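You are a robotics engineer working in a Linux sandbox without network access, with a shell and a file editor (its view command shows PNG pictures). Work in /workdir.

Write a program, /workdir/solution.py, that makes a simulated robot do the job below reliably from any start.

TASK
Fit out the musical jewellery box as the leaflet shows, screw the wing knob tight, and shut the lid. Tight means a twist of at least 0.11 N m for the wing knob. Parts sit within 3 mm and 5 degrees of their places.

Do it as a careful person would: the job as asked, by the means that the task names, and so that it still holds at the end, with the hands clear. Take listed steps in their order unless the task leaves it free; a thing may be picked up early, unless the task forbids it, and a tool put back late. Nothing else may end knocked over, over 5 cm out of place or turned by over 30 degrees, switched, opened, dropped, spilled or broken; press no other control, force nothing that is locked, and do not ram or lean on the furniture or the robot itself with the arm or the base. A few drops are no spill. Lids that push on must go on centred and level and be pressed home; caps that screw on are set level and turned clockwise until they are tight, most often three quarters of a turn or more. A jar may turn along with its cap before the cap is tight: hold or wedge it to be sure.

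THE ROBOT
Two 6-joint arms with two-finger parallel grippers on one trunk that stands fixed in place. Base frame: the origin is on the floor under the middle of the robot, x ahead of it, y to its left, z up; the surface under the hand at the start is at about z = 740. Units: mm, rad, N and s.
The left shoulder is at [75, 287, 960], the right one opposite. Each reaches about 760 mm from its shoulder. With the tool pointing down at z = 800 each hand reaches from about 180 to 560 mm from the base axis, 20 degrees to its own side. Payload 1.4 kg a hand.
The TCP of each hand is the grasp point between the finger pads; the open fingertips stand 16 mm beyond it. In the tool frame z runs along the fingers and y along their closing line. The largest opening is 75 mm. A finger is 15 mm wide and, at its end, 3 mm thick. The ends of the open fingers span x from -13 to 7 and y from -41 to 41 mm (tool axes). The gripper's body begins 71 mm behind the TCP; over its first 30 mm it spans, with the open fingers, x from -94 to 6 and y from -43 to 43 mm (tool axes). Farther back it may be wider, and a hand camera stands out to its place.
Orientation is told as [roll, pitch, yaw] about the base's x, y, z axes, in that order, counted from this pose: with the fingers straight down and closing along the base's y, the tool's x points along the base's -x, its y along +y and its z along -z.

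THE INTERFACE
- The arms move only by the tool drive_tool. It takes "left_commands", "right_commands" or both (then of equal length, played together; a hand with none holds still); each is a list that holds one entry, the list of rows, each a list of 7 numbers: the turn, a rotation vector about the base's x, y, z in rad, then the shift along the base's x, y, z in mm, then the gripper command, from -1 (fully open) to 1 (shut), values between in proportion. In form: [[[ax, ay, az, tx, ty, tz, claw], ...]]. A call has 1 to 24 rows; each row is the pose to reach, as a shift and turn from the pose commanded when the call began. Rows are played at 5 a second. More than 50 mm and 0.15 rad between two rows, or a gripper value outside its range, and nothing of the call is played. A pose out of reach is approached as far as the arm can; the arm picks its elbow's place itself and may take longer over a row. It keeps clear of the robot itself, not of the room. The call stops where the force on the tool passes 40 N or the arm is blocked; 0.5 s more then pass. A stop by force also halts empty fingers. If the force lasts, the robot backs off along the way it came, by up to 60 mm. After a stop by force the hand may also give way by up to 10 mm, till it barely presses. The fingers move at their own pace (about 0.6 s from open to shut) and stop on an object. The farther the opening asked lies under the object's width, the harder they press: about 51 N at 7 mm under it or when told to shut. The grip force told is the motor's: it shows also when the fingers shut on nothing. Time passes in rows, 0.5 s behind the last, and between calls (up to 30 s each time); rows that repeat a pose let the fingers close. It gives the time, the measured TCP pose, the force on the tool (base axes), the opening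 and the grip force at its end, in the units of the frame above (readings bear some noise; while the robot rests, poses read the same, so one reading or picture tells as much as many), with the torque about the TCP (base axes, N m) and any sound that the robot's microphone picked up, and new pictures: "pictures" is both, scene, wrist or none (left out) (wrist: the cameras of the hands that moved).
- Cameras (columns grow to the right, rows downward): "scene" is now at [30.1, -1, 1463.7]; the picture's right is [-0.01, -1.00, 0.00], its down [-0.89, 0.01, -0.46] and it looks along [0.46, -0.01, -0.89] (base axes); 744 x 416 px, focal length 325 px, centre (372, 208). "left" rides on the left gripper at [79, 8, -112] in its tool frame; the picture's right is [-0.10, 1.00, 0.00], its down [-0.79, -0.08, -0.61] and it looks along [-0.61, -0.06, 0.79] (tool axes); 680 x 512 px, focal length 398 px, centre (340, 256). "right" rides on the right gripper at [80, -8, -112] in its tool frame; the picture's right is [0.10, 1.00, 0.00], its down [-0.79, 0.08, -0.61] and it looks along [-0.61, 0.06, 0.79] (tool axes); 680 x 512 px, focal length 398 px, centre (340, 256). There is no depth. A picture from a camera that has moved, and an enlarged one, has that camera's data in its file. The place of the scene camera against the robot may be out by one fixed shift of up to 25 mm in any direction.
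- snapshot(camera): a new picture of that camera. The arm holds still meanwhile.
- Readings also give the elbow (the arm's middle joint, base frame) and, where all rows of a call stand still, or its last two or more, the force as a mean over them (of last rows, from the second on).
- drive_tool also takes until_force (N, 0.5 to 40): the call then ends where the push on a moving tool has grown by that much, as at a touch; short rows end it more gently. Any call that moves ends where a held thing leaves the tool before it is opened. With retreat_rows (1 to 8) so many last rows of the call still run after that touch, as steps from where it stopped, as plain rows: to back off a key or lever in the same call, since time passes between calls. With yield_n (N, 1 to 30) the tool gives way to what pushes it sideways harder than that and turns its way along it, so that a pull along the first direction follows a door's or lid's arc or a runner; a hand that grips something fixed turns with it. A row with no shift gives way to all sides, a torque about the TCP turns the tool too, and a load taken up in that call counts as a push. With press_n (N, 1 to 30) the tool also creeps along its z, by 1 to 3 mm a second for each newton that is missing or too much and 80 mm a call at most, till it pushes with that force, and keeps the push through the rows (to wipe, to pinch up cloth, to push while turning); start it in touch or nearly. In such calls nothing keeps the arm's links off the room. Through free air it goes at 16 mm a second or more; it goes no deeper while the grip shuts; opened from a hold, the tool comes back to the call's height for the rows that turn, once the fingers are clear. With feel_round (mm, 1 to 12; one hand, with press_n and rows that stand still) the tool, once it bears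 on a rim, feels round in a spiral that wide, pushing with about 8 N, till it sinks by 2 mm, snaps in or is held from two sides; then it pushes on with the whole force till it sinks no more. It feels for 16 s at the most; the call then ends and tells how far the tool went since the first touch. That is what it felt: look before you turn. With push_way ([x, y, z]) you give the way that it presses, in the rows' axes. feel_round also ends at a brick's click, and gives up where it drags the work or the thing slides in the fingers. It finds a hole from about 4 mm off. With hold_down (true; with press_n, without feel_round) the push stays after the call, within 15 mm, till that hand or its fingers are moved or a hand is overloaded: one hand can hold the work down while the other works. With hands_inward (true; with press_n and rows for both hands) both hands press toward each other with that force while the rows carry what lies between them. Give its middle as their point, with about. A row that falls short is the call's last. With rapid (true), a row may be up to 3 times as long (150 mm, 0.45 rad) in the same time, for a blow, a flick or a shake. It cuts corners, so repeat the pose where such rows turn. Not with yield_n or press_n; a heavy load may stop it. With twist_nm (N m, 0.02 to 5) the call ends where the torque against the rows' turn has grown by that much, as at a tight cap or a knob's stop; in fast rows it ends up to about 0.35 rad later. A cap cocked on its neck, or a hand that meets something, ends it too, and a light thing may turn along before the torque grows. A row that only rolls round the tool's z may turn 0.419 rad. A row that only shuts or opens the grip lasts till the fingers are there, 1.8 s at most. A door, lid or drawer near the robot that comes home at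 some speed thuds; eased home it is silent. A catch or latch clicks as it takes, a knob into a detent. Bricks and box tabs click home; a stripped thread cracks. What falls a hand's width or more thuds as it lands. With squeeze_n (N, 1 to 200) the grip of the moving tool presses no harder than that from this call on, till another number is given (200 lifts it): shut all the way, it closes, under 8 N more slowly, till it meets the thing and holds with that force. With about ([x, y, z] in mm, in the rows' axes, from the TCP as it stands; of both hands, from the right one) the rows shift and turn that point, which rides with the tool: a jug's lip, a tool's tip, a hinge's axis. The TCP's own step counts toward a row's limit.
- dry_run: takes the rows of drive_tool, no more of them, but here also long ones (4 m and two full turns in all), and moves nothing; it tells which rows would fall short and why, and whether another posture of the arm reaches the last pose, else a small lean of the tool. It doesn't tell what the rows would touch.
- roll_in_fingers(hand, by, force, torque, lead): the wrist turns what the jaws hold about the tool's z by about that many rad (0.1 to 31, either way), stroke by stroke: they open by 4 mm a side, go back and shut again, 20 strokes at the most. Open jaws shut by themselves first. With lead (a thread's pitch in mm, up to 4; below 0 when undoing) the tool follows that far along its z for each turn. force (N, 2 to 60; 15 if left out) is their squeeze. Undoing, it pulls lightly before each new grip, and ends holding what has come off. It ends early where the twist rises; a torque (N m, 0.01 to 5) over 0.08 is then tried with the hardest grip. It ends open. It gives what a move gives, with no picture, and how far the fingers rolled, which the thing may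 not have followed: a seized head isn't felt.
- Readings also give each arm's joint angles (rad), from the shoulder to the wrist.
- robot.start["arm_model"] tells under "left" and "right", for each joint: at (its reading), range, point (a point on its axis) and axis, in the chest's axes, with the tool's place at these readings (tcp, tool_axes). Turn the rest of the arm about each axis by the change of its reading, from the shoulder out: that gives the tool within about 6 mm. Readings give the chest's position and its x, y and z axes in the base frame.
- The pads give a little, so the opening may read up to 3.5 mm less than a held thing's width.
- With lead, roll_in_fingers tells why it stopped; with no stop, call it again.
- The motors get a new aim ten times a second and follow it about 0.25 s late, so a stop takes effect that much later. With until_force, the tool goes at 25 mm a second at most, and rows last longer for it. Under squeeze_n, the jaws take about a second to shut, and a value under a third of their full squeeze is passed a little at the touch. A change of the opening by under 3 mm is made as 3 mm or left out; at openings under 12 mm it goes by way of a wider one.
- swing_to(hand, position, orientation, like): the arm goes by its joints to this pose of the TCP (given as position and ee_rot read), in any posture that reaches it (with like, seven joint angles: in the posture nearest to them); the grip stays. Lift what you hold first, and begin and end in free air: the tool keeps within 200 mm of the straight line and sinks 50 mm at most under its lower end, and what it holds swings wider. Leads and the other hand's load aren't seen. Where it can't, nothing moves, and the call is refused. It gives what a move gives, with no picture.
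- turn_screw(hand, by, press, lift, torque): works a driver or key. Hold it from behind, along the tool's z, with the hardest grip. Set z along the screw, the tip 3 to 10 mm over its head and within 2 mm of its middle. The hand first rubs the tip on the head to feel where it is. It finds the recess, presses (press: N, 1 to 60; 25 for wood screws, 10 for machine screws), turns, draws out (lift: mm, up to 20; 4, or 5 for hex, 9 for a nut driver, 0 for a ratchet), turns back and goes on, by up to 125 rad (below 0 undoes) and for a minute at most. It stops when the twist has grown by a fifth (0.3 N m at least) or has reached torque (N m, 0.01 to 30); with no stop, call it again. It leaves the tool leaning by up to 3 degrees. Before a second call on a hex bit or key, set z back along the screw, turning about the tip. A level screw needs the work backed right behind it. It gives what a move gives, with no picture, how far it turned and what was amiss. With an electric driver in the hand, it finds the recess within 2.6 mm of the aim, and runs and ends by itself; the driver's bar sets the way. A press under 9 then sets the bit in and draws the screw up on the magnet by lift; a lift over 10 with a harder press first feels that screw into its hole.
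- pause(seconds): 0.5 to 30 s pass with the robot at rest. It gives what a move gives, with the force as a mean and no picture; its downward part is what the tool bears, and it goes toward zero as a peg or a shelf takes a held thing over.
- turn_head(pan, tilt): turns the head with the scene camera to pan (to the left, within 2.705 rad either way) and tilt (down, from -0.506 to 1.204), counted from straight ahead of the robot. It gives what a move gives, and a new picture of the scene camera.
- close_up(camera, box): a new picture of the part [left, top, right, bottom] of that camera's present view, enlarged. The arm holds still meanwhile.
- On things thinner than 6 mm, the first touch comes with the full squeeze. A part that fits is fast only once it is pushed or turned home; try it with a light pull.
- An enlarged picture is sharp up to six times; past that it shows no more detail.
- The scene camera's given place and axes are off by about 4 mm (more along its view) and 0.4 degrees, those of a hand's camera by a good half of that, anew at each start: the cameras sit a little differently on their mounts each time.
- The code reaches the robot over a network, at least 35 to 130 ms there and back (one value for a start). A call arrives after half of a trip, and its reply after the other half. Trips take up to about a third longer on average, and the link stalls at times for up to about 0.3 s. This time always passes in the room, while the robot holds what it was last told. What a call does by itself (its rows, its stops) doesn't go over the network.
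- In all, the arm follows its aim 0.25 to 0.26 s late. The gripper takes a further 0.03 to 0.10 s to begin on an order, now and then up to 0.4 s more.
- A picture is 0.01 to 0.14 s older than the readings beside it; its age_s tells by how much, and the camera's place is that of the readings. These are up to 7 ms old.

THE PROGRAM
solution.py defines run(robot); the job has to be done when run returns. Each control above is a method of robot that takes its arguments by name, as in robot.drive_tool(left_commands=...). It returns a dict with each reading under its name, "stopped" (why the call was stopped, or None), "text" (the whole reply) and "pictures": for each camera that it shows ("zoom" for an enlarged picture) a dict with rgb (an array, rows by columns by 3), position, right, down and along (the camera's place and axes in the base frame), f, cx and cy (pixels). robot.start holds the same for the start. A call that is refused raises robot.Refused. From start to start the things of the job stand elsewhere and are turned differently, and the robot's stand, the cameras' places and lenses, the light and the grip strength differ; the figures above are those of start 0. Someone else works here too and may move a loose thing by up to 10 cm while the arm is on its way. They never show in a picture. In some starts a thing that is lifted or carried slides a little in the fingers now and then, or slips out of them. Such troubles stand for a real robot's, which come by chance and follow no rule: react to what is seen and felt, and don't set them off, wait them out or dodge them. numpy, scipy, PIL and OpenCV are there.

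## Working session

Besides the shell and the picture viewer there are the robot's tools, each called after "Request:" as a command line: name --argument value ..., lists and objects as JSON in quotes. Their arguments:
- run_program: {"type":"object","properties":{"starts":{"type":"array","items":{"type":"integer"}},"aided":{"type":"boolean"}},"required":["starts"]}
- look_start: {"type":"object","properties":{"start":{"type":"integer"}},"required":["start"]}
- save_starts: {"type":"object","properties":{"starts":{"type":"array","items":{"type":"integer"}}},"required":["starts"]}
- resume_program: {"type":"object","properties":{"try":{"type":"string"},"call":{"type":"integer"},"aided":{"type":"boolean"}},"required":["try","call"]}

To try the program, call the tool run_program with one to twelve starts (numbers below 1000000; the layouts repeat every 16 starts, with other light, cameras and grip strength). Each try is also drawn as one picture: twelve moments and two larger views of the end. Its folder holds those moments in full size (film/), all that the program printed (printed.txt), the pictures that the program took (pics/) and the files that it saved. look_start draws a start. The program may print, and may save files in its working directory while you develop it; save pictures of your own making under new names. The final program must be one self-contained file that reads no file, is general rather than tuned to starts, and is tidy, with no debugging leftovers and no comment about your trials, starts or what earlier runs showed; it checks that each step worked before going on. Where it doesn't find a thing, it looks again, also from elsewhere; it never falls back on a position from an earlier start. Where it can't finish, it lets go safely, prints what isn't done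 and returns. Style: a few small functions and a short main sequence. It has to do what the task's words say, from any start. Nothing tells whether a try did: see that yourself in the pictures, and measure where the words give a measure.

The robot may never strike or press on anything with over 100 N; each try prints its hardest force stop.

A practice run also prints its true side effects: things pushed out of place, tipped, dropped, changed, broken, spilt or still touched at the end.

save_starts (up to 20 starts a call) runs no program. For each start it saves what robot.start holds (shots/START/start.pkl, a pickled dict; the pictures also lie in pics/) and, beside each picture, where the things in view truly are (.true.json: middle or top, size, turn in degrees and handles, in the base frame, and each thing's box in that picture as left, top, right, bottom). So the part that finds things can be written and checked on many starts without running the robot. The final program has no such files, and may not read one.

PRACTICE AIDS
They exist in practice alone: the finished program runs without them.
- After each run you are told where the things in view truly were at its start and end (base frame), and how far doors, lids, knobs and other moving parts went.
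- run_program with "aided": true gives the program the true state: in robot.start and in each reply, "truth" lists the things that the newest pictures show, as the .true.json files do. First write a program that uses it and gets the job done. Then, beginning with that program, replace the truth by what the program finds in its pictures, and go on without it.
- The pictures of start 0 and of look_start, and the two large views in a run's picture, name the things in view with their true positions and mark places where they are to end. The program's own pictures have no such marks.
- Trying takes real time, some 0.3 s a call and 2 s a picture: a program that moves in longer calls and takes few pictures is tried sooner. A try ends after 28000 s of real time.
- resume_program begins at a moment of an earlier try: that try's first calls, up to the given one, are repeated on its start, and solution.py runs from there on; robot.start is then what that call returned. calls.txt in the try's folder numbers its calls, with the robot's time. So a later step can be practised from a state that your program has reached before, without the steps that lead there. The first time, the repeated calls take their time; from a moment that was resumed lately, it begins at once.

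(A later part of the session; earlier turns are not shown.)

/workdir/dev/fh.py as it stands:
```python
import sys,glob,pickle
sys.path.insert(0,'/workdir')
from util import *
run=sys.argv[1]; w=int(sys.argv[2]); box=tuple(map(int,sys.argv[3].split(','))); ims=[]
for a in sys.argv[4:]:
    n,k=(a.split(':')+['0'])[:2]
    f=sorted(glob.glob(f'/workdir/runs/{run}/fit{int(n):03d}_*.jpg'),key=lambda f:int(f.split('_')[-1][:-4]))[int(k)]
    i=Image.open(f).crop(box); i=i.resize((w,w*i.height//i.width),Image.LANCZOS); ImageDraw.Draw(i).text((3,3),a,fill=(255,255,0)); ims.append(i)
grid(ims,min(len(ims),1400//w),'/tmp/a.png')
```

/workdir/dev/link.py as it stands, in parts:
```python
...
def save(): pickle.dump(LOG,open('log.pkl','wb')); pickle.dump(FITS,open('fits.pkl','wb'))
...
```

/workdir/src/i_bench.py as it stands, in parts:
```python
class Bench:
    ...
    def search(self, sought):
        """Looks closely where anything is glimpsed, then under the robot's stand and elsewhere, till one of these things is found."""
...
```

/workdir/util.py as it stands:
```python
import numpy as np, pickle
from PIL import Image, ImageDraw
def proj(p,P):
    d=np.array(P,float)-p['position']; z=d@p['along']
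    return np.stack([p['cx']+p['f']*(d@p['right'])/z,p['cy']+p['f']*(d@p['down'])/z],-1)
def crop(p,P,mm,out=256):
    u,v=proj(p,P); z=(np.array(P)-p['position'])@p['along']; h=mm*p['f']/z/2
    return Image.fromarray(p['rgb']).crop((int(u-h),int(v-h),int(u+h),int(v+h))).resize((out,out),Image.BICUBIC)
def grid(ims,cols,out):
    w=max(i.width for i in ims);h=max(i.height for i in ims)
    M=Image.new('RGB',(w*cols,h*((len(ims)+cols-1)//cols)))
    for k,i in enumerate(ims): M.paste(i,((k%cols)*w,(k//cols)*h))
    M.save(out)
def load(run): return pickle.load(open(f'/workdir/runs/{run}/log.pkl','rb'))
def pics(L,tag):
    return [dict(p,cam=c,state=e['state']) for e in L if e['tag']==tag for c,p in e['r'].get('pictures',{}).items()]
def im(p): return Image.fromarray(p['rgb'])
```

Request:
run_program --starts '[4,36,52,0,1,2,3,5,7,9,12,13]' --aided true

```text
start 4: the program ran to its end; ended at 237 s after 131 calls; force stops 0; side effects: none; picture: runs/054_start4/film.png
truly, at the start (base frame, mm): jewellery box middle [521.0, 61.0, 757.0], turned -85.0 degrees; long divider middle [572.0, 331.0, 761.0], turned -4.0 degrees; short divider middle [569.0, 286.0, 761.0], turned -4.0 degrees; short divider middle [566.0, 241.0, 761.0], turned -4.0 degrees; music movement middle [503.0, -305.0, 757.0], turned -170.0 degrees; movement cover middle [533.0, 409.0, 756.0], turned -4.0 degrees; ring roll middle [384.0, -4.0, 757.0], turned -43.0 degrees; ring roll middle [482.0, -109.0, 757.0], turned 151.0 degrees; ring roll middle [373.0, -330.0, 757.0], turned -134.0 degrees; watch pillow middle [581.0, -210.0, 757.0], turned -168.0 degrees; watch pillow middle [571.0, -132.0, 757.0], turned -10.0 degrees; earring pad middle [779.0, -351.0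, 755.0], turned -32.0 degrees; wing knob middle [339.0, 199.0, 746.0], turned -142.0 degrees; divider rack middle [569.0, 286.0, 748.0], turned -94.0 degrees; parts rest middle [558.0, 407.0, 747.0], turned -4.0 degrees
truly, at the end (base frame, mm): jewellery box middle [521.0, 61.0, 757.0], turned -85.0 degrees; long divider middle [572.0, 331.0, 761.0], turned -4.0 degrees; short divider middle [569.0, 286.0, 761.0], turned -4.0 degrees; short divider middle [566.0, 241.0, 761.0], turned -4.0 degrees; music movement middle [503.0, -305.0, 757.0], turned -170.0 degrees; movement cover middle [533.0, 409.0, 756.0], turned -4.0 degrees; ring roll middle [384.0, -4.0, 757.0], turned -43.0 degrees; ring roll middle [482.0, -109.0, 757.0], turned 151.0 degrees; ring roll middle [373.0, -330.0, 757.0], turned -134.0 degrees; watch pillow middle [581.0, -210.0, 757.0], turned -168.0 degrees; watch pillow middle [571.0, -132.0, 757.0], turned -10.0 degrees; earring pad middle [497.0, -10.0, 761.0], turned 94.0 degrees; wing knob middle [339.0, 199.0, 746.0], turned -142.0 degrees; card drawer middle [488.0, 604.0, 755.0], turned -87.0 degrees; card drawer middle [488.0, 715.0, 755.0], turned -94.0 degrees
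truly, parts that move: jewellery box glass lid turns from 0 (shut) to 180 (open) degrees: 180 at the start, 180 to 180 on the way, 180 at the end
drops {}
the box is not where it was
left: []

start 36: the program ran to its end; ended at 184 s after 104 calls; force stops 0; side effects: none; picture: runs/054_start36/film.png
truly, at the start (base frame, mm): jewellery box middle [521.0, 61.0, 757.0], turned -85.0 degrees; long divider middle [572.0, 331.0, 761.0], turned -4.0 degrees; short divider middle [569.0, 286.0, 761.0], turned -4.0 degrees; short divider middle [566.0, 241.0, 761.0], turned -4.0 degrees; music movement middle [503.0, -305.0, 757.0], turned -170.0 degrees; movement cover middle [533.0, 409.0, 756.0], turned -4.0 degrees; ring roll middle [384.0, -4.0, 757.0], turned -43.0 degrees; ring roll middle [482.0, -109.0, 757.0], turned 151.0 degrees; ring roll middle [373.0, -330.0, 757.0], turned -134.0 degrees; watch pillow middle [581.0, -210.0, 757.0], turned -168.0 degrees; watch pillow middle [571.0, -132.0, 757.0], turned -10.0 degrees; earring pad middle [779.0, -351.0, 755.0], turned -32.0 degrees; wing knob middle [339.0, 199.0, 746.0], turned -142.0 degrees; divider rack middle [569.0, 286.0, 748.0], turned -94.0 degrees; parts rest middle [558.0, 407.0, 747.0], turned -4.0 degrees; jewellery box glass lid middle [655.0, 71.0, 753.0], turned to 180.0 degrees (shut 0.0, open 180.0)
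truly, at the end (base frame, mm): jewellery box middle [521.0, 61.0, 757.0], turned -86.0 degrees; long divider middle [572.0, 331.0, 761.0], turned -4.0 degrees; short divider middle [569.0, 286.0, 761.0], turned -4.0 degrees; short divider middle [566.0, 241.0, 761.0], turned -4.0 degrees; music movement middle [503.0, -305.0, 757.0], turned -170.0 degrees; movement cover middle [533.0, 409.0, 756.0], turned -4.0 degrees; ring roll middle [384.0, -4.0, 757.0], turned -43.0 degrees; ring roll middle [482.0, -109.0, 757.0], turned 151.0 degrees; ring roll middle [373.0, -330.0, 757.0], turned -134.0 degrees; watch pillow middle [581.0, -210.0, 757.0], turned -168.0 degrees; watch pillow middle [571.0, -132.0, 757.0], turned -10.0 degrees; earring pad middle [496.0, -10.0, 761.0], turned -85.0 degrees; wing knob middle [339.0, 199.0, 746.0], turned -142.0 degrees; card drawer middle [488.0, 604.0, 755.0], turned -87.0 degrees; card drawer middle [488.0, 715.0, 755.0], turned -94.0 degrees
truly, parts that move: jewellery box glass lid turns from 0 (shut) to 180 (open) degrees: 180 at the start, 180 to 180 on the way, 180 at the end
drops {}
left: []

start 52: the program ran to its end; ended at 170 s after 100 calls; force stops 0; side effects: none; picture: runs/054_start52/film.png
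truly, at the start (base frame, mm): jewellery box middle [521.0, 61.0, 757.0], turned -85.0 degrees; long divider middle [572.0, 331.0, 761.0], turned -4.0 degrees; short divider middle [569.0, 286.0, 761.0], turned -4.0 degrees; short divider middle [566.0, 241.0, 761.0], turned -4.0 degrees; music movement middle [503.0, -305.0, 757.0], turned -170.0 degrees; movement cover middle [533.0, 409.0, 756.0], turned -4.0 degrees; ring roll middle [384.0, -4.0, 757.0], turned -43.0 degrees; ring roll middle [482.0, -109.0, 757.0], turned 151.0 degrees; ring roll middle [373.0, -330.0, 757.0], turned -134.0 degrees; watch pillow middle [581.0, -210.0, 757.0], turned -168.0 degrees; watch pillow middle [571.0, -132.0, 757.0], turned -10.0 degrees; earring pad middle [779.0, -351.0, 755.0], turned -32.0 degrees; wing knob middle [339.0, 199.0, 746.0], turned -142.0 degrees; card drawer middle [488.0, 604.0, 755.0], turned -87.0 degrees; card drawer middle [488.0, 715.0, 755.0], turned -94.0 degrees; parts rest middle [558.0, 407.0, 747.0], turned -4.0 degrees
truly, at the end (base frame, mm): jewellery box middle [521.0, 61.0, 757.0], turned -85.0 degrees; long divider middle [572.0, 331.0, 761.0], turned -4.0 degrees; short divider middle [569.0, 286.0, 761.0], turned -4.0 degrees; short divider middle [566.0, 241.0, 761.0], turned -4.0 degrees; music movement middle [503.0, -305.0, 757.0], turned -170.0 degrees; movement cover middle [533.0, 409.0, 756.0], turned -4.0 degrees; ring roll middle [384.0, -4.0, 757.0], turned -43.0 degrees; ring roll middle [482.0, -109.0, 757.0], turned 151.0 degrees; ring roll middle [373.0, -330.0, 757.0], turned -134.0 degrees; watch pillow middle [581.0, -210.0, 757.0], turned -168.0 degrees; watch pillow middle [571.0, -132.0, 757.0], turned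 -10.0 degrees; earring pad middle [496.0, -11.0, 761.0], turned 94.0 degrees; wing knob middle [339.0, 199.0, 746.0], turned -142.0 degrees; card drawer middle [488.0, 604.0, 755.0], turned -87.0 degrees; card drawer middle [488.0, 715.0, 755.0], turned -94.0 degrees; parts rest middle [558.0, 407.0, 747.0], turned -4.0 degrees
truly, parts that move: jewellery box glass lid turns from 0 (shut) to 180 (open) degrees: 180 at the start, 180 to 180 on the way, 180 at the end
drops {}
left: []

start 0: the program ran to its end; ended at 985 s after 627 calls; force stops 0; side effects: none; picture: runs/054_start0/film.png
truly, at the start (base frame, mm): jewellery box middle [440.0, -55.0, 757.0], turned -90.0 degrees; long divider middle [332.0, 202.0, 761.0], turned 15.0 degrees; short divider middle [344.0, 158.0, 761.0], turned 15.0 degrees; short divider middle [355.0, 115.0, 761.0], turned 15.0 degrees; music movement middle [434.0, -292.0, 757.0], turned 152.0 degrees; movement cover middle [355.0, 349.0, 756.0], turned -22.0 degrees; ring roll middle [604.0, -331.0, 757.0], turned -26.0 degrees; ring roll middle [295.0, -402.0, 757.0], turned -42.0 degrees; ring roll middle [615.0, -398.0, 757.0], turned -105.0 degrees; watch pillow middle [287.0, -101.0, 757.0], turned -46.0 degrees; watch pillow middle [425.0, -212.0, 757.0], turned 14.0 degrees; earring pad middle [579.0, -244.0, 755.0], turned -44.0 degrees; divider rack middle [344.0, 158.0, 748.0], turned -75.0 degrees; jewellery box glass lid middle [575.0, -55.0, 753.0], turned to 180.0 degrees (shut 0.0, open 180.0); parts rest middle [378.0, 339.0, 747.0], turned -22.0 degrees
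truly, at the end (base frame, mm): jewellery box middle [433.0, -49.0, 757.0], turned -90.0 degrees; long divider middle [433.0, -50.0, 759.0], turned -89.0 degrees; short divider middle [432.0, -14.0, 759.0], turned 0.0 degrees; short divider middle [433.0, -85.0, 759.0], turned -180.0 degrees; music movement middle [462.0, -49.0, 763.0], turned -89.0 degrees; movement cover middle [463.0, -47.0, 771.0], turned -90.0 degrees; ring roll middle [604.0, -331.0, 757.0], turned -26.0 degrees; ring roll middle [295.0, -402.0, 757.0], turned -42.0 degrees; ring roll middle [615.0, -398.0, 757.0], turned -105.0 degrees; watch pillow middle [287.0, -101.0, 757.0], turned -46.0 degrees; watch pillow middle [425.0, -212.0, 757.0], turned 14.0 degrees; earring pad middle [579.0, -244.0, 755.0], turned -44.0 degrees; wing knob middle [509.0, 225.0, 746.0], turned 23.0 degrees; card drawer middle [388.0, 504.0, 755.0], turned -87.0 degrees; card drawer middle [388.0, 615.0, 755.0], turned -94.0 degrees; parts rest middle [378.0, 339.0, 747.0], turned -22.0 degrees
truly, parts that move: jewellery box glass lid turns from 0 (shut) to 180 (open) degrees: 180 at the start, 180 to 180 on the way, 180 at the end
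drops {0: 'lift', 1: 'seat'}
the long divider has slipped out (injected)
the long divider does not go in
the long divider does not go in
the short divider has slipped out (injected)
the fingers missed the short divider
left: []

start 1: the program ran to its end; ended at 927 s after 605 calls; force stops 0; side effects: none; picture: runs/054_start1/film.png
truly, at the start (base frame, mm): jewellery box middle [396.0, -146.0, 757.0], turned -88.0 degrees; long divider middle [308.0, 95.0, 761.0], turned 4.0 degrees; short divider middle [311.0, 50.0, 761.0], turned 4.0 degrees; short divider middle [314.0, 5.0, 761.0], turned 4.0 degrees; music movement middle [377.0, -442.0, 757.0], turned 125.0 degrees; movement cover middle [295.0, 251.0, 756.0], turned 24.0 degrees; ring roll middle [254.0, -191.0, 757.0], turned -143.0 degrees; ring roll middle [243.0, -56.0, 757.0], turned 59.0 degrees; ring roll middle [198.0, -496.0, 757.0], turned -44.0 degrees; watch pillow middle [405.0, -341.0, 757.0], turned 46.0 degrees; watch pillow middle [251.0, -401.0, 757.0], turned 40.0 degrees; earring pad middle [512.0, -415.0, 755.0], turned -5.0 degrees; wing knob middle [515.0, 143.0, 746.0], turned -45.0 degrees; divider rack middle [311.0, 50.0, 748.0], turned -86.0 degrees; parts rest middle [318.0, 261.0, 747.0], turned 24.0 degrees; jewellery box glass lid middle [530.0, -141.0, 753.0], turned to 180.0 degrees (shut 0.0, open 180.0)
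truly, at the end (base frame, mm): jewellery box middle [398.0, -146.0, 757.0], turned -88.0 degrees; long divider middle [398.0, -146.0, 759.0], turned 93.0 degrees; short divider middle [396.0, -111.0, 759.0], turned 3.0 degrees; short divider middle [399.0, -181.0, 759.0], turned -178.0 degrees; movement cover middle [426.0, -145.0, 773.0], turned -88.0 degrees; ring roll middle [254.0, -191.0, 757.0], turned -143.0 degrees; ring roll middle [243.0, -56.0, 757.0], turned 59.0 degrees; ring roll middle [198.0, -496.0, 757.0], turned -44.0 degrees; watch pillow middle [405.0, -341.0, 757.0], turned 46.0 degrees; watch pillow middle [251.0, -401.0, 757.0], turned 40.0 degrees; earring pad middle [512.0, -415.0, 755.0], turned -5.0 degrees; wing knob middle [515.0, 143.0, 746.0], turned -45.0 degrees; card drawer middle [338.0, 565.0, 755.0], turned -94.0 degrees; card drawer middle [338.0, 454.0, 755.0], turned -87.0 degrees; ring pad middle [470.0, 565.0, 751.0], turned -93.0 degrees; brooch pad middle [470.0, 455.0, 751.0], turned -87.0 degrees
truly, parts that move: jewellery box glass lid turns from 0 (shut) to 180 (open) degrees: 180 at the start, 180 to 180 on the way, 180 at the end
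drops {0: 'seat', 1: 'seat'}
the long divider has slipped out (injected)
the short divider has slipped out (injected)
the short divider does not go in
the short divider does not go in
left: []

start 2: the program ran to its end; ended at 1330 s after 712 calls; force stops 0; side effects: none; picture: runs/054_start2/film.png
truly, at the start (base frame, mm): jewellery box middle [425.0, -41.0, 757.0], turned -88.0 degrees; long divider middle [414.0, 207.0, 761.0], turned 13.0 degrees; short divider middle [424.0, 164.0, 761.0], turned 13.0 degrees; short divider middle [435.0, 120.0, 761.0], turned 13.0 degrees; music movement middle [305.0, -213.0, 757.0], turned 91.0 degrees; movement cover middle [362.0, 321.0, 756.0], turned 17.0 degrees; ring roll middle [429.0, -362.0, 757.0], turned 102.0 degrees; ring roll middle [295.0, -87.0, 757.0], turned 134.0 degrees; ring roll middle [552.0, -398.0, 757.0], turned -102.0 degrees; watch pillow middle [551.0, -228.0, 757.0], turned -64.0 degrees; watch pillow middle [244.0, -414.0, 757.0], turned -33.0 degrees; earring pad middle [388.0, -273.0, 755.0], turned -169.0 degrees; divider rack middle [424.0, 164.0, 748.0], turned -77.0 degrees; parts rest middle [386.0, 328.0, 747.0], turned 17.0 degrees; jewellery box glass lid middle [560.0, -36.0, 753.0], turned to 180.0 degrees (shut 0.0, open 180.0); leaflet middle [734.0, -55.0, 873.0], turned -90.0 degrees
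truly, at the end (base frame, mm): jewellery box middle [425.0, -39.0, 757.0], turned -88.0 degrees; long divider middle [424.0, -39.0, 759.0], turned -88.0 degrees; short divider middle [423.0, -3.0, 759.0], turned 2.0 degrees; short divider middle [426.0, -74.0, 759.0], turned 2.0 degrees; music movement middle [455.0, -39.0, 763.0], turned -88.0 degrees; movement cover middle [460.0, -41.0, 784.0], turned -114.0 degrees; ring roll middle [429.0, -362.0, 757.0], turned 102.0 degrees; ring roll middle [295.0, -87.0, 757.0], turned 134.0 degrees; ring roll middle [552.0, -398.0, 757.0], turned -102.0 degrees; watch pillow middle [551.0, -228.0, 757.0], turned -64.0 degrees; watch pillow middle [244.0, -414.0, 757.0], turned -33.0 degrees; earring pad middle [388.0, -273.0, 755.0], turned -169.0 degrees; wing knob middle [573.0, 260.0, 746.0], turned -16.0 degrees; card drawer middle [338.0, 504.0, 755.0], turned -87.0 degrees; card drawer middle [338.0, 615.0, 755.0], turned -94.0 degrees; parts rest middle [386.0, 328.0, 747.0], turned 17.0 degrees
truly, parts that move: jewellery box glass lid turns from 0 (shut) to 180 (open) degrees: 180 at the start, 180 to 180 on the way, 180 at the end
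drops {0: 'seat', 4: 'seat'}
the long divider has slipped out (injected)
the cover has slipped out (injected)
no cover is to be seen
no cover is to be seen
no cover is to be seen
left: ['fit the cover']

start 3: the program ran to its end; ended at 640 s after 412 calls; force stops 0; side effects: none; picture: runs/054_start3/film.png
truly, at the start (base frame, mm): jewellery box middle [352.0, -190.0, 757.0], turned -87.0 degrees; long divider middle [472.0, 79.0, 761.0], turned 3.0 degrees; short divider middle [475.0, 34.0, 761.0], turned 3.0 degrees; short divider middle [477.0, -11.0, 761.0], turned 3.0 degrees; music movement middle [436.0, -489.0, 757.0], turned 10.0 degrees; movement cover middle [418.0, 152.0, 756.0], turned 1.0 degrees; ring roll middle [622.0, -441.0, 757.0], turned 99.0 degrees; ring roll middle [313.0, -488.0, 757.0], turned -127.0 degrees; ring roll middle [581.0, -538.0, 757.0], turned -83.0 degrees; watch pillow middle [525.0, -370.0, 757.0], turned -136.0 degrees; watch pillow middle [312.0, -383.0, 757.0], turned -133.0 degrees; earring pad middle [379.0, -578.0, 755.0], turned 140.0 degrees; wing knob middle [323.0, 96.0, 746.0], turned -159.0 degrees; divider rack middle [475.0, 34.0, 748.0], turned -87.0 degrees; parts rest middle [443.0, 152.0, 747.0], turned 1.0 degrees; jewellery box glass lid middle [487.0, -183.0, 753.0], turned to 180.0 degrees (shut 0.0, open 180.0)
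truly, at the end (base frame, mm): jewellery box middle [353.0, -190.0, 757.0], turned -87.0 degrees; long divider middle [352.0, -190.0, 759.0], turned 93.0 degrees; short divider middle [351.0, -156.0, 759.0], turned 3.0 degrees; short divider middle [355.0, -225.0, 759.0], turned 3.0 degrees; movement cover middle [381.0, -190.0, 773.0], turned -87.0 degrees; ring roll middle [622.0, -441.0, 757.0], turned 99.0 degrees; ring roll middle [313.0, -488.0, 757.0], turned -127.0 degrees; ring roll middle [581.0, -538.0, 757.0], turned -83.0 degrees; watch pillow middle [525.0, -370.0, 757.0], turned -136.0 degrees; watch pillow middle [312.0, -383.0, 757.0], turned -133.0 degrees; earring pad middle [379.0, -578.0, 755.0], turned 140.0 degrees; wing knob middle [323.0, 96.0, 746.0], turned -159.0 degrees; card drawer middle [338.0, 466.0, 755.0], turned -94.0 degrees; card drawer middle [338.0, 355.0, 755.0], turned -87.0 degrees; drawer chest case middle [442.0, 635.0, 785.0], turned -90.0 degrees; ring pad middle [470.0, 465.0, 751.0], turned -93.0 degrees
truly, parts that move: jewellery box glass lid turns from 0 (shut) to 180 (open) degrees: 180 at the start, 180 to 180 on the way, 180 at the end
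drops {3: 'lift', 4: 'lift'}
the movement has slipped out (injected)
the cover has slipped out (injected)
the cover has slipped out
left: []

start 5: the program ran to its end; ended at 371 s after 299 calls; force stops 0; side effects: music long is still touched; picture: runs/054_start5/film.png
truly, at the start (base frame, mm): jewellery box middle [362.0, -155.0, 757.0], turned -80.0 degrees; long divider middle [279.0, 104.0, 761.0], turned -24.0 degrees; short divider middle [260.0, 63.0, 761.0], turned -24.0 degrees; short divider middle [242.0, 22.0, 761.0], turned -24.0 degrees; music movement middle [203.0, -537.0, 757.0], turned -107.0 degrees; movement cover middle [227.0, 229.0, 756.0], turned -2.0 degrees; ring roll middle [311.0, -351.0, 757.0], turned 53.0 degrees; ring roll middle [277.0, -488.0, 757.0], turned 50.0 degrees; ring roll middle [182.0, -360.0, 757.0], turned 114.0 degrees; watch pillow middle [407.0, -359.0, 757.0], turned 96.0 degrees; watch pillow middle [192.0, -282.0, 757.0], turned -106.0 degrees; earring pad middle [389.0, -470.0, 755.0], turned 57.0 degrees; wing knob middle [419.0, 143.0, 746.0], turned -164.0 degrees; divider rack middle [260.0, 63.0, 748.0], turned -114.0 degrees; parts rest middle [252.0, 228.0, 747.0], turned -2.0 degrees; jewellery box glass lid middle [495.0, -131.0, 753.0], turned to 180.0 degrees (shut 0.0, open 180.0)
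truly, at the end (base frame, mm): jewellery box middle [362.0, -155.0, 757.0], turned -80.0 degrees; long divider middle [348.0, -169.0, 848.0], turned -78.0 degrees; short divider middle [260.0, 62.0, 761.0], turned -24.0 degrees; short divider middle [241.0, 21.0, 761.0], turned -24.0 degrees; music movement middle [203.0, -537.0, 757.0], turned -107.0 degrees; movement cover middle [227.0, 229.0, 756.0], turned -2.0 degrees; ring roll middle [311.0, -351.0, 757.0], turned 53.0 degrees; ring roll middle [277.0, -488.0, 757.0], turned 50.0 degrees; ring roll middle [182.0, -360.0, 757.0], turned 114.0 degrees; watch pillow middle [407.0, -359.0, 757.0], turned 96.0 degrees; watch pillow middle [192.0, -282.0, 757.0], turned -106.0 degrees; earring pad middle [389.0, -470.0, 755.0], turned 57.0 degrees; wing knob middle [419.0, 143.0, 746.0], turned -164.0 degrees; jewellery box glass lid middle [495.0, -131.0, 753.0], turned to 180.0 degrees (shut 0.0, open 180.0); card drawer middle [288.0, 515.0, 755.0], turned -94.0 degrees; divider rack middle [260.0, 62.0, 748.0], turned -114.0 degrees
truly, parts that move: jewellery box glass lid turns from 0 (shut) to 180 (open) degrees: 180 at the start, 180 to 180 on the way, 180 at the end
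drops {2: 'seat', 4: 'seat'}
the long divider does not go in
the long divider does not go in
the long divider does not go in
there is no room for the long divider
there is no room for the long divider
there is no room for the long divider
there is no room for the long divider
there is no room for the long divider
there is no room for the long divider
there is no room for the long divider
there is no room for the long divider
there is no room for the long divider
left: ['fit the long divider']

start 7: the program ran to its end; ended at 1086 s after 777 calls; force stops 0; side effects: none; picture: runs/054_start7/film.png
truly, at the start (base frame, mm): jewellery box middle [430.0, -10.0, 757.0], turned -86.0 degrees; long divider middle [468.0, 270.0, 761.0], turned 0.0 degrees; short divider middle [468.0, 225.0, 761.0], turned 0.0 degrees; short divider middle [468.0, 180.0, 761.0], turned 0.0 degrees; music movement middle [595.0, -284.0, 757.0], turned -109.0 degrees; movement cover middle [383.0, 375.0, 756.0], turned -7.0 degrees; ring roll middle [296.0, -321.0, 757.0], turned -96.0 degrees; ring roll middle [391.0, -344.0, 757.0], turned 70.0 degrees; ring roll middle [339.0, -407.0, 757.0], turned 95.0 degrees; watch pillow middle [446.0, -223.0, 757.0], turned 60.0 degrees; watch pillow middle [557.0, -182.0, 757.0], turned 126.0 degrees; earring pad middle [543.0, -386.0, 755.0], turned 3.0 degrees; wing knob middle [565.0, 194.0, 746.0], turned -104.0 degrees; card drawer middle [388.0, 554.0, 755.0], turned -87.0 degrees; parts rest middle [408.0, 372.0, 747.0], turned -7.0 degrees; card drawer middle [388.0, 665.0, 755.0], turned -94.0 degrees
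truly, at the end (base frame, mm): jewellery box middle [427.0, -8.0, 757.0], turned -86.0 degrees; long divider middle [428.0, -8.0, 759.0], turned -86.0 degrees; short divider middle [425.0, 27.0, 759.0], turned 4.0 degrees; short divider middle [430.0, -43.0, 759.0], turned 4.0 degrees; music movement middle [457.0, -6.0, 763.0], turned -85.0 degrees; movement cover middle [456.0, -4.0, 771.0], turned -87.0 degrees; ring roll middle [296.0, -321.0, 757.0], turned -96.0 degrees; ring roll middle [391.0, -344.0, 757.0], turned 70.0 degrees; ring roll middle [339.0, -407.0, 757.0], turned 95.0 degrees; watch pillow middle [446.0, -223.0, 757.0], turned 60.0 degrees; watch pillow middle [557.0, -182.0, 757.0], turned 126.0 degrees; earring pad middle [543.0, -386.0, 755.0], turned 3.0 degrees; wing knob middle [565.0, 194.0, 746.0], turned -104.0 degrees; card drawer middle [388.0, 554.0, 755.0], turned -87.0 degrees; card drawer middle [388.0, 665.0, 755.0], turned -94.0 degrees; parts rest middle [408.0, 372.0, 747.0], turned -7.0 degrees
truly, parts that move: jewellery box glass lid turns from 0 (shut) to 180 (open) degrees: 180 at the start, 180 to 180 on the way, 180 at the end
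drops {2: 'lift', 3: 'lift'}
the short divider has slipped out (injected)
the short divider does not go in
the short divider does not go in
the movement has slipped out (injected)
left: []

start 9: the program ran to its end; ended at 912 s after 534 calls; force stops 0; side effects: none; picture: runs/054_start9/film.png
truly, at the start (base frame, mm): jewellery box middle [402.0, -138.0, 757.0], turned -87.0 degrees; long divider middle [436.0, 115.0, 761.0], turned -8.0 degrees; short divider middle [429.0, 70.0, 761.0], turned -8.0 degrees; short divider middle [423.0, 26.0, 761.0], turned -8.0 degrees; music movement middle [486.0, -312.0, 757.0], turned -30.0 degrees; movement cover middle [368.0, 257.0, 756.0], turned -21.0 degrees; ring roll middle [201.0, -333.0, 757.0], turned -124.0 degrees; ring roll middle [252.0, -196.0, 757.0], turned -133.0 degrees; ring roll middle [598.0, -456.0, 757.0], turned 160.0 degrees; watch pillow middle [420.0, -424.0, 757.0], turned -152.0 degrees; watch pillow middle [285.0, -492.0, 757.0], turned 51.0 degrees; earring pad middle [486.0, -519.0, 755.0], turned 17.0 degrees; wing knob middle [505.0, 180.0, 746.0], turned -67.0 degrees; divider rack middle [429.0, 70.0, 748.0], turned -98.0 degrees; parts rest middle [391.0, 248.0, 747.0], turned -21.0 degrees; jewellery box glass lid middle [536.0, -130.0, 753.0], turned to 180.0 degrees (shut 0.0, open 180.0)
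truly, at the end (base frame, mm): jewellery box middle [404.0, -141.0, 757.0], turned -87.0 degrees; long divider middle [404.0, -140.0, 759.0], turned 93.0 degrees; short divider middle [402.0, -105.0, 759.0], turned 3.0 degrees; short divider middle [405.0, -176.0, 759.0], turned 3.0 degrees; movement cover middle [434.0, -138.0, 771.0], turned -87.0 degrees; ring roll middle [201.0, -333.0, 757.0], turned -124.0 degrees; ring roll middle [252.0, -196.0, 757.0], turned -133.0 degrees; ring roll middle [598.0, -456.0, 757.0], turned 160.0 degrees; watch pillow middle [420.0, -424.0, 757.0], turned -152.0 degrees; watch pillow middle [285.0, -492.0, 757.0], turned 51.0 degrees; earring pad middle [486.0, -519.0, 755.0], turned 17.0 degrees; wing knob middle [505.0, 180.0, 746.0], turned -67.0 degrees; card drawer middle [338.0, 515.0, 755.0], turned -94.0 degrees; card drawer middle [338.0, 404.0, 755.0], turned -87.0 degrees; ring pad middle [470.0, 515.0, 751.0], turned -93.0 degrees; brooch pad middle [470.0, 405.0, 751.0], turned -87.0 degrees
truly, parts that move: jewellery box glass lid turns from 0 (shut) to 180 (open) degrees: 180 at the start, 180 to 180 on the way, 180 at the end
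drops {0: 'lift', 1: 'lift'}
the long divider has slipped out (injected)
the fingers missed the long divider
the fingers missed the short divider
the short divider has slipped out (injected)
the fingers missed the short divider
left: []

start 12: the program ran to its end; ended at 598 s after 360 calls; force stops 0; side effects: none; picture: runs/054_start12/film.png
truly, at the start (base frame, mm): jewellery box middle [467.0, -139.0, 757.0], turned -92.0 degrees; long divider middle [463.0, 117.0, 761.0], turned 14.0 degrees; short divider middle [474.0, 73.0, 761.0], turned 14.0 degrees; short divider middle [485.0, 29.0, 761.0], turned 14.0 degrees; music movement middle [321.0, -269.0, 757.0], turned -96.0 degrees; movement cover middle [389.0, 207.0, 756.0], turned 16.0 degrees; ring roll middle [498.0, -335.0, 757.0], turned -169.0 degrees; ring roll middle [450.0, -343.0, 757.0], turned 164.0 degrees; ring roll middle [486.0, -561.0, 757.0], turned -78.0 degrees; watch pillow middle [593.0, -336.0, 757.0], turned -16.0 degrees; watch pillow middle [308.0, -406.0, 757.0], turned -128.0 degrees; earring pad middle [513.0, -429.0, 755.0], turned -147.0 degrees; wing knob middle [564.0, 293.0, 746.0], turned 170.0 degrees; parts rest middle [413.0, 214.0, 747.0], turned 16.0 degrees; divider rack middle [474.0, 73.0, 748.0], turned -76.0 degrees; card drawer middle [388.0, 404.0, 755.0], turned -87.0 degrees
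truly, at the end (base frame, mm): jewellery box middle [467.0, -139.0, 757.0], turned -92.0 degrees; long divider middle [467.0, -139.0, 759.0], turned 88.0 degrees; short divider middle [469.0, -105.0, 759.0], turned -2.0 degrees; short divider middle [466.0, -174.0, 759.0], turned -1.0 degrees; music movement middle [496.0, -141.0, 763.0], turned -92.0 degrees; movement cover middle [497.0, -140.0, 771.0], turned -91.0 degrees; ring roll middle [498.0, -335.0, 757.0], turned -169.0 degrees; ring roll middle [450.0, -343.0, 757.0], turned 164.0 degrees; ring roll middle [486.0, -561.0, 757.0], turned -78.0 degrees; watch pillow middle [593.0, -336.0, 757.0], turned -16.0 degrees; watch pillow middle [308.0, -406.0, 757.0], turned -128.0 degrees; earring pad middle [513.0, -429.0, 755.0], turned -147.0 degrees; wing knob middle [564.0, 293.0, 746.0], turned 170.0 degrees; card drawer middle [388.0, 515.0, 755.0], turned -94.0 degrees; card drawer middle [388.0, 404.0, 755.0], turned -87.0 degrees; ring pad middle [520.0, 515.0, 751.0], turned -93.0 degrees
truly, parts that move: jewellery box glass lid turns from 0 (shut) to 180 (open) degrees: 180 at the start, 180 to 180 on the way, 180 at the end
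drops {1: 'lift', 4: 'carry'}
the short divider has slipped out (injected)
the fingers missed the short divider
the cover has slipped out
the fingers do not get down to the cover
left: []

start 13: the program ran to its end; ended at 675 s after 445 calls; force stops 0; side effects: none; picture: runs/054_start13/film.png
truly, at the start (base frame, mm): jewellery box middle [300.0, -145.0, 757.0], turned -90.0 degrees; long divider middle [292.0, 110.0, 761.0], turned 10.0 degrees; short divider middle [300.0, 66.0, 761.0], turned 10.0 degrees; short divider middle [308.0, 22.0, 761.0], turned 10.0 degrees; music movement middle [216.0, -541.0, 757.0], turned 65.0 degrees; movement cover middle [316.0, 247.0, 756.0], turned 5.0 degrees; ring roll middle [452.0, -344.0, 757.0], turned -64.0 degrees; ring roll middle [336.0, -351.0, 757.0], turned -5.0 degrees; ring roll middle [347.0, -455.0, 757.0], turned 105.0 degrees; watch pillow middle [201.0, -346.0, 757.0], turned 70.0 degrees; watch pillow middle [441.0, -466.0, 757.0], turned -73.0 degrees; earring pad middle [566.0, -395.0, 755.0], turned 4.0 degrees; wing knob middle [470.0, 222.0, 746.0], turned -11.0 degrees; divider rack middle [300.0, 66.0, 748.0], turned -80.0 degrees; parts rest middle [341.0, 249.0, 747.0], turned 5.0 degrees; jewellery box glass lid middle [435.0, -144.0, 753.0], turned to 180.0 degrees (shut 0.0, open 180.0)
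truly, at the end (base frame, mm): jewellery box middle [300.0, -145.0, 757.0], turned -90.0 degrees; long divider middle [300.0, -145.0, 759.0], turned 90.0 degrees; short divider middle [300.0, -110.0, 759.0], turned 0.0 degrees; short divider middle [300.0, -181.0, 759.0], turned 1.0 degrees; music movement middle [268.0, -146.0, 763.0], turned 91.0 degrees; movement cover middle [269.0, -146.0, 771.0], turned 90.0 degrees; ring roll middle [452.0, -344.0, 757.0], turned -64.0 degrees; ring roll middle [336.0, -351.0, 757.0], turned -5.0 degrees; ring roll middle [347.0, -455.0, 757.0], turned 105.0 degrees; watch pillow middle [201.0, -346.0, 757.0], turned 70.0 degrees; watch pillow middle [441.0, -466.0, 757.0], turned -73.0 degrees; earring pad middle [566.0, -395.0, 755.0], turned 4.0 degrees; wing knob middle [470.0, 222.0, 746.0], turned -11.0 degrees; card drawer middle [288.0, 515.0, 755.0], turned -94.0 degrees; card drawer middle [288.0, 404.0, 755.0], turned -87.0 degrees; ring pad middle [420.0, 515.0, 751.0], turned -93.0 degrees
truly, parts that move: jewellery box glass lid turns from 0 (shut) to 180 (open) degrees: 180 at the start, 180 to 180 on the way, 180 at the end
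drops {1: 'lift', 3: 'lift'}
the short divider has slipped out (injected)
the movement has slipped out (injected)
left: []
```

```bash
cd /workdir; grep -E "STEP|INJECT|TROUBLE|survey|learn|rummage|head anchor" runs/054_start13/notes.txt | cut -c1-130; echo; grep -E "STEP|TROUBLE|held|slid|miss|aims|peck|way|down|release" runs/054_start5/notes.txt | cut -c1-150 | head -42
```

```text
0 0s STEP fit the long divider
13 12s survey []
18 33s learn left 0.70 [-9.6 -11.7 5.6 -2.4 -0.8 0.6]
25 49s learn right 0.71 [-2.7 9.7 1.8 2.1 0.1 -4.7]
67 103s STEP fit the short divider
79 120s INJECT lift short divider [308.  18. 785.]
81 122s TROUBLE the short divider has slipped out (injected)
100 166s head anchor 0.69 [4.3 -2.3 -0.3 0.1 0.1 -0.2]
100 166s rummage short divider rack 0.35 [5.8 -45.9 7.3 -11.3 -1.0 0.6]
137 246s STEP fit the short divider
183 307s STEP fit the movement
197 329s INJECT lift movement [ 209. -551.  788.]
199 331s TROUBLE the movement has slipped out (injected)
213 338s survey []
217 359s learn left 0.60 [1.1 -0.7 1.6 -0.1 -0.2 -0.1]
223 375s learn right 0.54 [-10.7 4.2 -2.8 0.7 0.7 0.2]
260 426s STEP fit the cover

0 0s STEP fit the long divider
24 48s way long divider 1.43 [('right', 10, 5.1, 37.1, 0), ('right', 10, 5.1, 21.1, 0)]
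41 72s held 0.68 [-0.5 0.1 -1.6 0.5 -0.5 0.0]
41 72s way long divider 1.07 [('right', False, 5.1, 0, 0), ('right', 10, 5.1, 21.1, 0)]
44 77s held 0.75 [-0.5 0.2 -0.7 0.5 -0.0 0.0]
47 80s held 0.76 [-0.5 0.2 -0.9 0.5 -0.1 0.0]
47 80s aims [0. 0. 0.] [0. 0. 0.]
55 90s peck [6.0 3.0 11.2 0.8 -1.7 0.1] [-0.5 -1.0 -4.6 -0.5 0.5 0.1] 4.90 [-0.36, -0.08, 0.04]
56 90s held 0.79 [-1.2 0.2 -0.3 0.5 0.6 0.1]
56 90s miss 1 [ 0.17 -0.36 -3.15] [-0.44  1.71  0.  ]
58 93s held 0.78 [-1.2 0.2 -0.3 0.6 0.7 0.2]
58 93s aims [ 0.01 -0.52 -3.15] [0. 0. 0.]
65 101s peck [6.4 2.6 11.7 0.9 -1.5 0.0] [-0.4 -0.8 -2.8 -0.3 0.6 -0.0] 4.30 [-0.3, -0.05, 0.01]
66 101s held 0.76 [-1.8 0.2 -1.3 0.5 0.4 0.4]
66 101s miss 1 [-0.42 -0.64 -4.98] [-0.77  1.1   0.  ]
68 104s held 0.76 [-1.8 0.2 -1.3 0.5 0.4 0.5]
68 104s aims [ 0.32 -0.57 -4.98] [0. 0. 0.]
70 108s peck [6.5 3.2 12.5 0.7 -1.4 0.2] [-1.3 -0.2 -4.5 -0.7 1.0 0.2] 4.30 [-0.36, -0.05, 0.04]
71 108s held 0.75 [-2.8 0.2 -1.6 0.5 0.5 0.6]
71 108s miss 1 [-1.87 -0.93 -8.02] [-2.75  1.68  0.  ]
73 110s held 0.74 [-2.9 0.2 -1.5 0.6 0.5 0.6]
73 110s aims [ 1.38 -0.94 -5.  ] [0. 0. 0.]
77 116s peck [5.7 2.8 10.3 0.5 -1.0 0.1] [-2.4 -1.7 -4.5 -0.8 1.4 -0.0] 5.00 [-0.29, -0.03, 0.02]
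78 116s held 0.75 [-3.0 0.2 -1.5 0.6 0.5 0.6]
78 116s miss 1 [ 0.9  -2.92 -8.3 ] [-1.08  0.26  0.  ]
80 119s held 0.76 [-3.0 0.2 -1.6 0.6 0.5 0.6]
80 119s aims [ 0.65 -0.23 -5.  ] [0. 0. 0.]
86 127s peck [5.0 2.1 9.1 0.5 -1.2 -0.0] [-2.5 -1.5 -5.5 -0.6 1.2 0.1] 4.80 [-0.35, -0.07, 0.04]
87 127s held 0.74 [-3.4 0.2 -1.5 0.6 0.5 0.7]
87 127s miss 1 [ 0.49 -2.44 -9.58] [-1.    0.92  0.  ]
89 129s held 0.73 [-3.5 0.2 -1.3 0.7 0.5 0.6]
89 129s aims [ 0.41 -0.34 -5.  ] [0. 0. 0.]
92 134s peck [4.1 1.7 7.0 0.4 -0.9 0.0] [-2.9 -1.3 -5.8 -0.7 1.2 -0.0] 4.30 [-0.23, -0.04, 0.02]
93 134s held 0.72 [-3.5 0.2 -1.3 0.6 0.6 0.7]
93 134s miss 1 [ 0.16 -3.14 -9.83] [-1.14  0.51  0.  ]
95 137s held 0.73 [-3.5 0.2 -1.4 0.7 0.6 0.6]
95 137s aims [ 0.15 -0.14 -5.  ] [0. 0. 0.]
100 144s peck [4.7 2.2 8.4 0.8 -1.3 0.0] [-3.2 -1.5 -5.6 -0.5 1.1 0.0] 3.80 [-0.3, -0.05, 0.04]
101 144s held 0.72 [-3.6 0.2 -1.1 0.6 0.7 0.6]
101 144s miss 1 [  0.04  -2.77 -10.06] [-1.03  0.84  0.  ]
103 146s held 0.73 [-3.6 0.2 -1.2 0.7 0.8 0.7]
103 146s aims [ 0.08 -0.26 -5.  ] [0. 0. 0.]
```

```bash
cd /workdir && python3 dev/fh.py 054_start5 450 0,0,680,512 47:1 56:1 71:1 2>&1 | tail -2; cp /tmp/a.png /tmp/b.png; python3 dev/fh.py 054_start13 450 0,0,680,512 18 217 223 | tail -1; python3 - <<'EOF'
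from PIL import Image
a,b=Image.open('/tmp/a.png'),Image.open('/tmp/b.png'); c=Image.new('RGB',(max(a.width,b.width),a.height+b.height)); c.paste(b,(0,0)); c.paste(a,(0,b.height)); c.save('/tmp/a.png')
import pickle,numpy as np
L=pickle.load(open('/workdir/runs/054_start5/log.pkl','rb'))
for k in (46,55,65,70,77,100):
    t=L[k]['r'].get('truth',[]); t=t['things'] if isinstance(t,dict) else t
    print(k,[{a:x.get(a) for a in ('centre','yaw','tilt')} for x in t if x['name'] in('long divider','jewellery box')])
EOF
```

```text
46 [{'centre': [362.0, -155.0, 757.0], 'yaw': -80.0, 'tilt': 0}, {'centre': [362.0, -157.0, 797.0], 'yaw': -80.0, 'tilt': 0}]
55 [{'centre': [362.0, -155.0, 757.0], 'yaw': -80.0, 'tilt': 0}, {'centre': [363.0, -158.0, 782.0], 'yaw': -80.0, 'tilt': 3}]
65 [{'centre': [362.0, -155.0, 757.0], 'yaw': -80.0, 'tilt': 0}, {'centre': [363.0, -158.0, 783.0], 'yaw': -80.0, 'tilt': 2}]
70 [{'centre': [362.0, -155.0, 757.0], 'yaw': -80.0, 'tilt': 0}, {'centre': [362.0, -158.0, 780.0], 'yaw': -79.0, 'tilt': 4}]
77 [{'centre': [362.0, -155.0, 757.0], 'yaw': -80.0, 'tilt': 0}, {'centre': [361.0, -161.0, 779.0], 'yaw': -79.0, 'tilt': 5}]
100 [{'centre': [362.0, -155.0, 757.0], 'yaw': -80.0, 'tilt': 0}, {'centre': [361.0, -162.0, 778.0], 'yaw': -79.0, 'tilt': 5}]
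```

View /tmp/a.png

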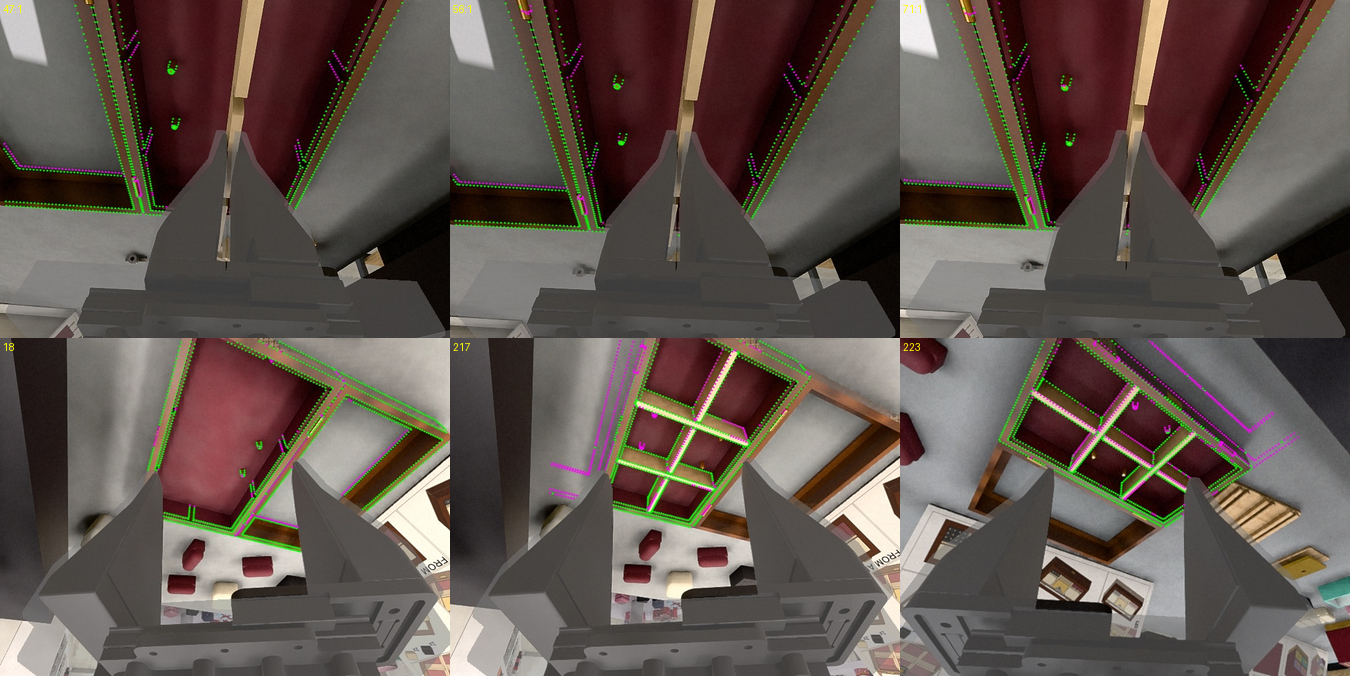

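```bash
cd /workdir && cat > dev/dv.py <<'EOF'
"""python3 dev/dv.py RUN from to : believed vs true divider at each miss"""
import pickle,numpy as np,sys,re
run=sys.argv[1]; a,b=map(int,sys.argv[2:4]); L=pickle.load(open(f'/workdir/runs/{run}/log.pkl','rb')); last=''
for line in open(f'/workdir/runs/{run}/notes.txt'):
    w=line.split()
    if not w or not w[0].isdigit() or not a<=int(w[0])<=b: continue
    k=int(w[0])
    if w[2]=='held': last=' '.join(w[3:])
    elif w[2]=='miss':
        t=L[k-1]['r'].get('truth',[]); t=t['things'] if isinstance(t,dict) else t
        bx=[x for x in t if x['name']=='jewellery box'][0]; y=np.radians(bx['yaw']); R=np.array([[np.cos(y),np.sin(y)],[-np.sin(y),np.cos(y)]])
        d=max([x for x in t if 'divider' in x['name'] and 'rack' not in x['name']],key=lambda x:x['centre'][2])
        print(k,'miss',w[3],re.search(r'\[.*?\]',line)[0],'held',last,'TRUE',(R@(np.array(d['centre'][:2])-bx['centre'][:2])).round().tolist(),d['centre'][2],'yaw',(d['yaw']-bx['yaw']+45)%90-45,'tilt',d['tilt'])
    elif w[2] in('way','TROUBLE','pass','seize','slid','rummage','down','release','pressed','proud','inspect','adopt'): print(line.strip()[:140])
EOF
grep -n "does not go in" runs/054_start{0,1,7}/notes.txt | cut -c1-70; python3 dev/dv.py 054_start0 40 165 | head -24; python3 dev/dv.py 054_start7 200 330 | head -22
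```

```text
runs/054_start0/notes.txt:95:206 312s TROUBLE the long divider does no
runs/054_start0/notes.txt:128:253 368s TROUBLE the long divider does n
runs/054_start1/notes.txt:162:293 469s TROUBLE the short divider does 
runs/054_start1/notes.txt:202:339 526s TROUBLE the short divider does 
runs/054_start7/notes.txt:182:295 429s TROUBLE the short divider does 
runs/054_start7/notes.txt:407:588 788s TROUBLE the short divider does 
40 70s seize 4.10 5.10
44 75s TROUBLE the long divider has slipped out (injected)
57 97s rummage long divider rack 0.54 [-11.4 39.0 16.8 98.1 25.7 0.5]
57 97s way long divider inf None
57 97s way long divider 10.61 [('left', 15, 26, 58, 0), ('right', 0, 5.1, 21.1, 0)]
69 143s seize 24.40 26
72 147s way long divider 9.78 [('left', False, 26, 0, 0), ('right', 10, 5.1, 21.1, 0)]
78 159s pass 0.47 [-0.3 -2.8 -1.0 0.3 2.5 0.4]
80 161s pass 0.44 [-0.1 0.9 -0.6 -0.1 -0.0 -0.0]
88 170s seize 4.10 5.10
92 179s way long divider 1.32 [('right', False, 5.1, 0, 0), ('right', 10, 5.1, 21.1, 0)]
103 miss 1 [-0.96  1.37 -4.09] held 0.72 [1.7 -0.0 0.9 0.4 -0.3 -0.3] TRUE [-2.0, -1.0] 779.0 yaw 0.0 tilt 4
120 miss 1 [-0.9  -1.83 -5.39] held 0.71 [1.7 0.0 1.3 0.3 -0.3 -0.4] TRUE [-2.0, 1.0] 780.0 yaw -1.0 tilt 4
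131 miss 1 [-1.51  1.52 -7.27] held 0.69 [2.1 0.0 1.2 0.3 -0.3 -0.5] TRUE [-2.0, -1.0] 779.0 yaw 0.0 tilt 5
148 miss 1 [ -0.94   3.01 -11.92] held 0.70 [2.8 0.1 1.9 0.2 0.1 -0.7] TRUE [-4.0, -2.0] 776.0 yaw 0.0 tilt 6
156 miss 1 [ -1.1    3.81 -12.08] held 0.70 [2.9 0.1 1.6 0.2 -0.1 -0.8] TRUE [-4.0, -3.0] 775.0 yaw -1.0 tilt 7
211 miss 1 [-1.16 -2.08 -2.7 ] held 0.79 [1.8 -0.1 0.4 -0.5 -0.3 0.4] TRUE [-34.0, 2.0] 784.0 yaw -1.0 tilt 3
219 miss 1 [-1.14 -0.74 -2.96] held 0.79 [1.9 -0.1 0.4 -0.5 -0.3 0.4] TRUE [-35.0, 3.0] 784.0 yaw 0.0 tilt 3
233 miss 1 [-2.    1.69 -3.28] held 0.79 [1.9 -0.1 0.4 -0.5 -0.4 0.5] TRUE [-37.0, 3.0] 784.0 yaw 1.0 tilt 3
240 miss 1 [-2.67 -1.18 -3.91] held 0.79 [2.1 -0.1 0.5 -0.5 -0.4 0.5] TRUE [-35.0, 1.0] 784.0 yaw 0.0 tilt 3
246 miss 1 [-2.28 -1.66 -4.09] held 0.80 [2.1 -0.1 0.5 -0.5 -0.4 0.5] TRUE [-34.0, 2.0] 784.0 yaw 0.0 tilt 3
257 miss 1 [-1.57  1.26 -4.13] held 0.78 [2.1 -0.2 0.5 -0.5 -0.4 0.5] TRUE [-36.0, 4.0] 784.0 yaw 1.0 tilt 3
264 miss 1 [-2.98 -0.7  -4.44] held 0.79 [2.2 -0.2 0.5 -0.5 -0.4 0.5] TRUE [-35.0, 1.0] 784.0 yaw 0.0 tilt 3
269 miss 1 [-2.49 -0.03 -4.57] held 0.79 [2.2 -0.2 0.5 -0.5 -0.4 0.5] TRUE [-35.0, 2.0] 783.0 yaw 1.0 tilt 4
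278 miss 1 [-2.86 -4.   -3.95] held 0.79 [2.2 -0.2 0.5 -0.5 -0.4 0.5] TRUE [-33.0, 2.0] 784.0 yaw -1.0 tilt 4
286 miss 1 [-2.91  1.08 -5.05] held 0.80 [2.3 -0.2 0.5 -0.5 -0.4 0.5] TRUE [-35.0, 2.0] 783.0 yaw 2.0 tilt 4
294 miss 1 [-5.16  4.99 -7.08] held 0.80 [2.4 -0.2 0.5 -0.5 -0.4 0.6] TRUE [-38.0, 1.0] 782.0 yaw 2.0 tilt 3
295 429s TROUBLE the short divider does not go in
298 432s way short divider 12.07 [('left', False, 5.1, 0, 0), ('left', 20, 5.1, 21.1, 0)]
311 miss 1 [-2.23  0.83 -5.38] held 0.79 [2.4 -0.2 0.5 -0.5 -0.4 0.5] TRUE [-36.0, 3.0] 782.0 yaw 0.0 tilt 5
327 miss 1 [-1.9   0.52 -5.47] held 0.79 [2.5 -0.2 0.5 -0.5 -0.4 0.6] TRUE [-36.0, 4.0] 783.0 yaw 0.0 tilt 4
```

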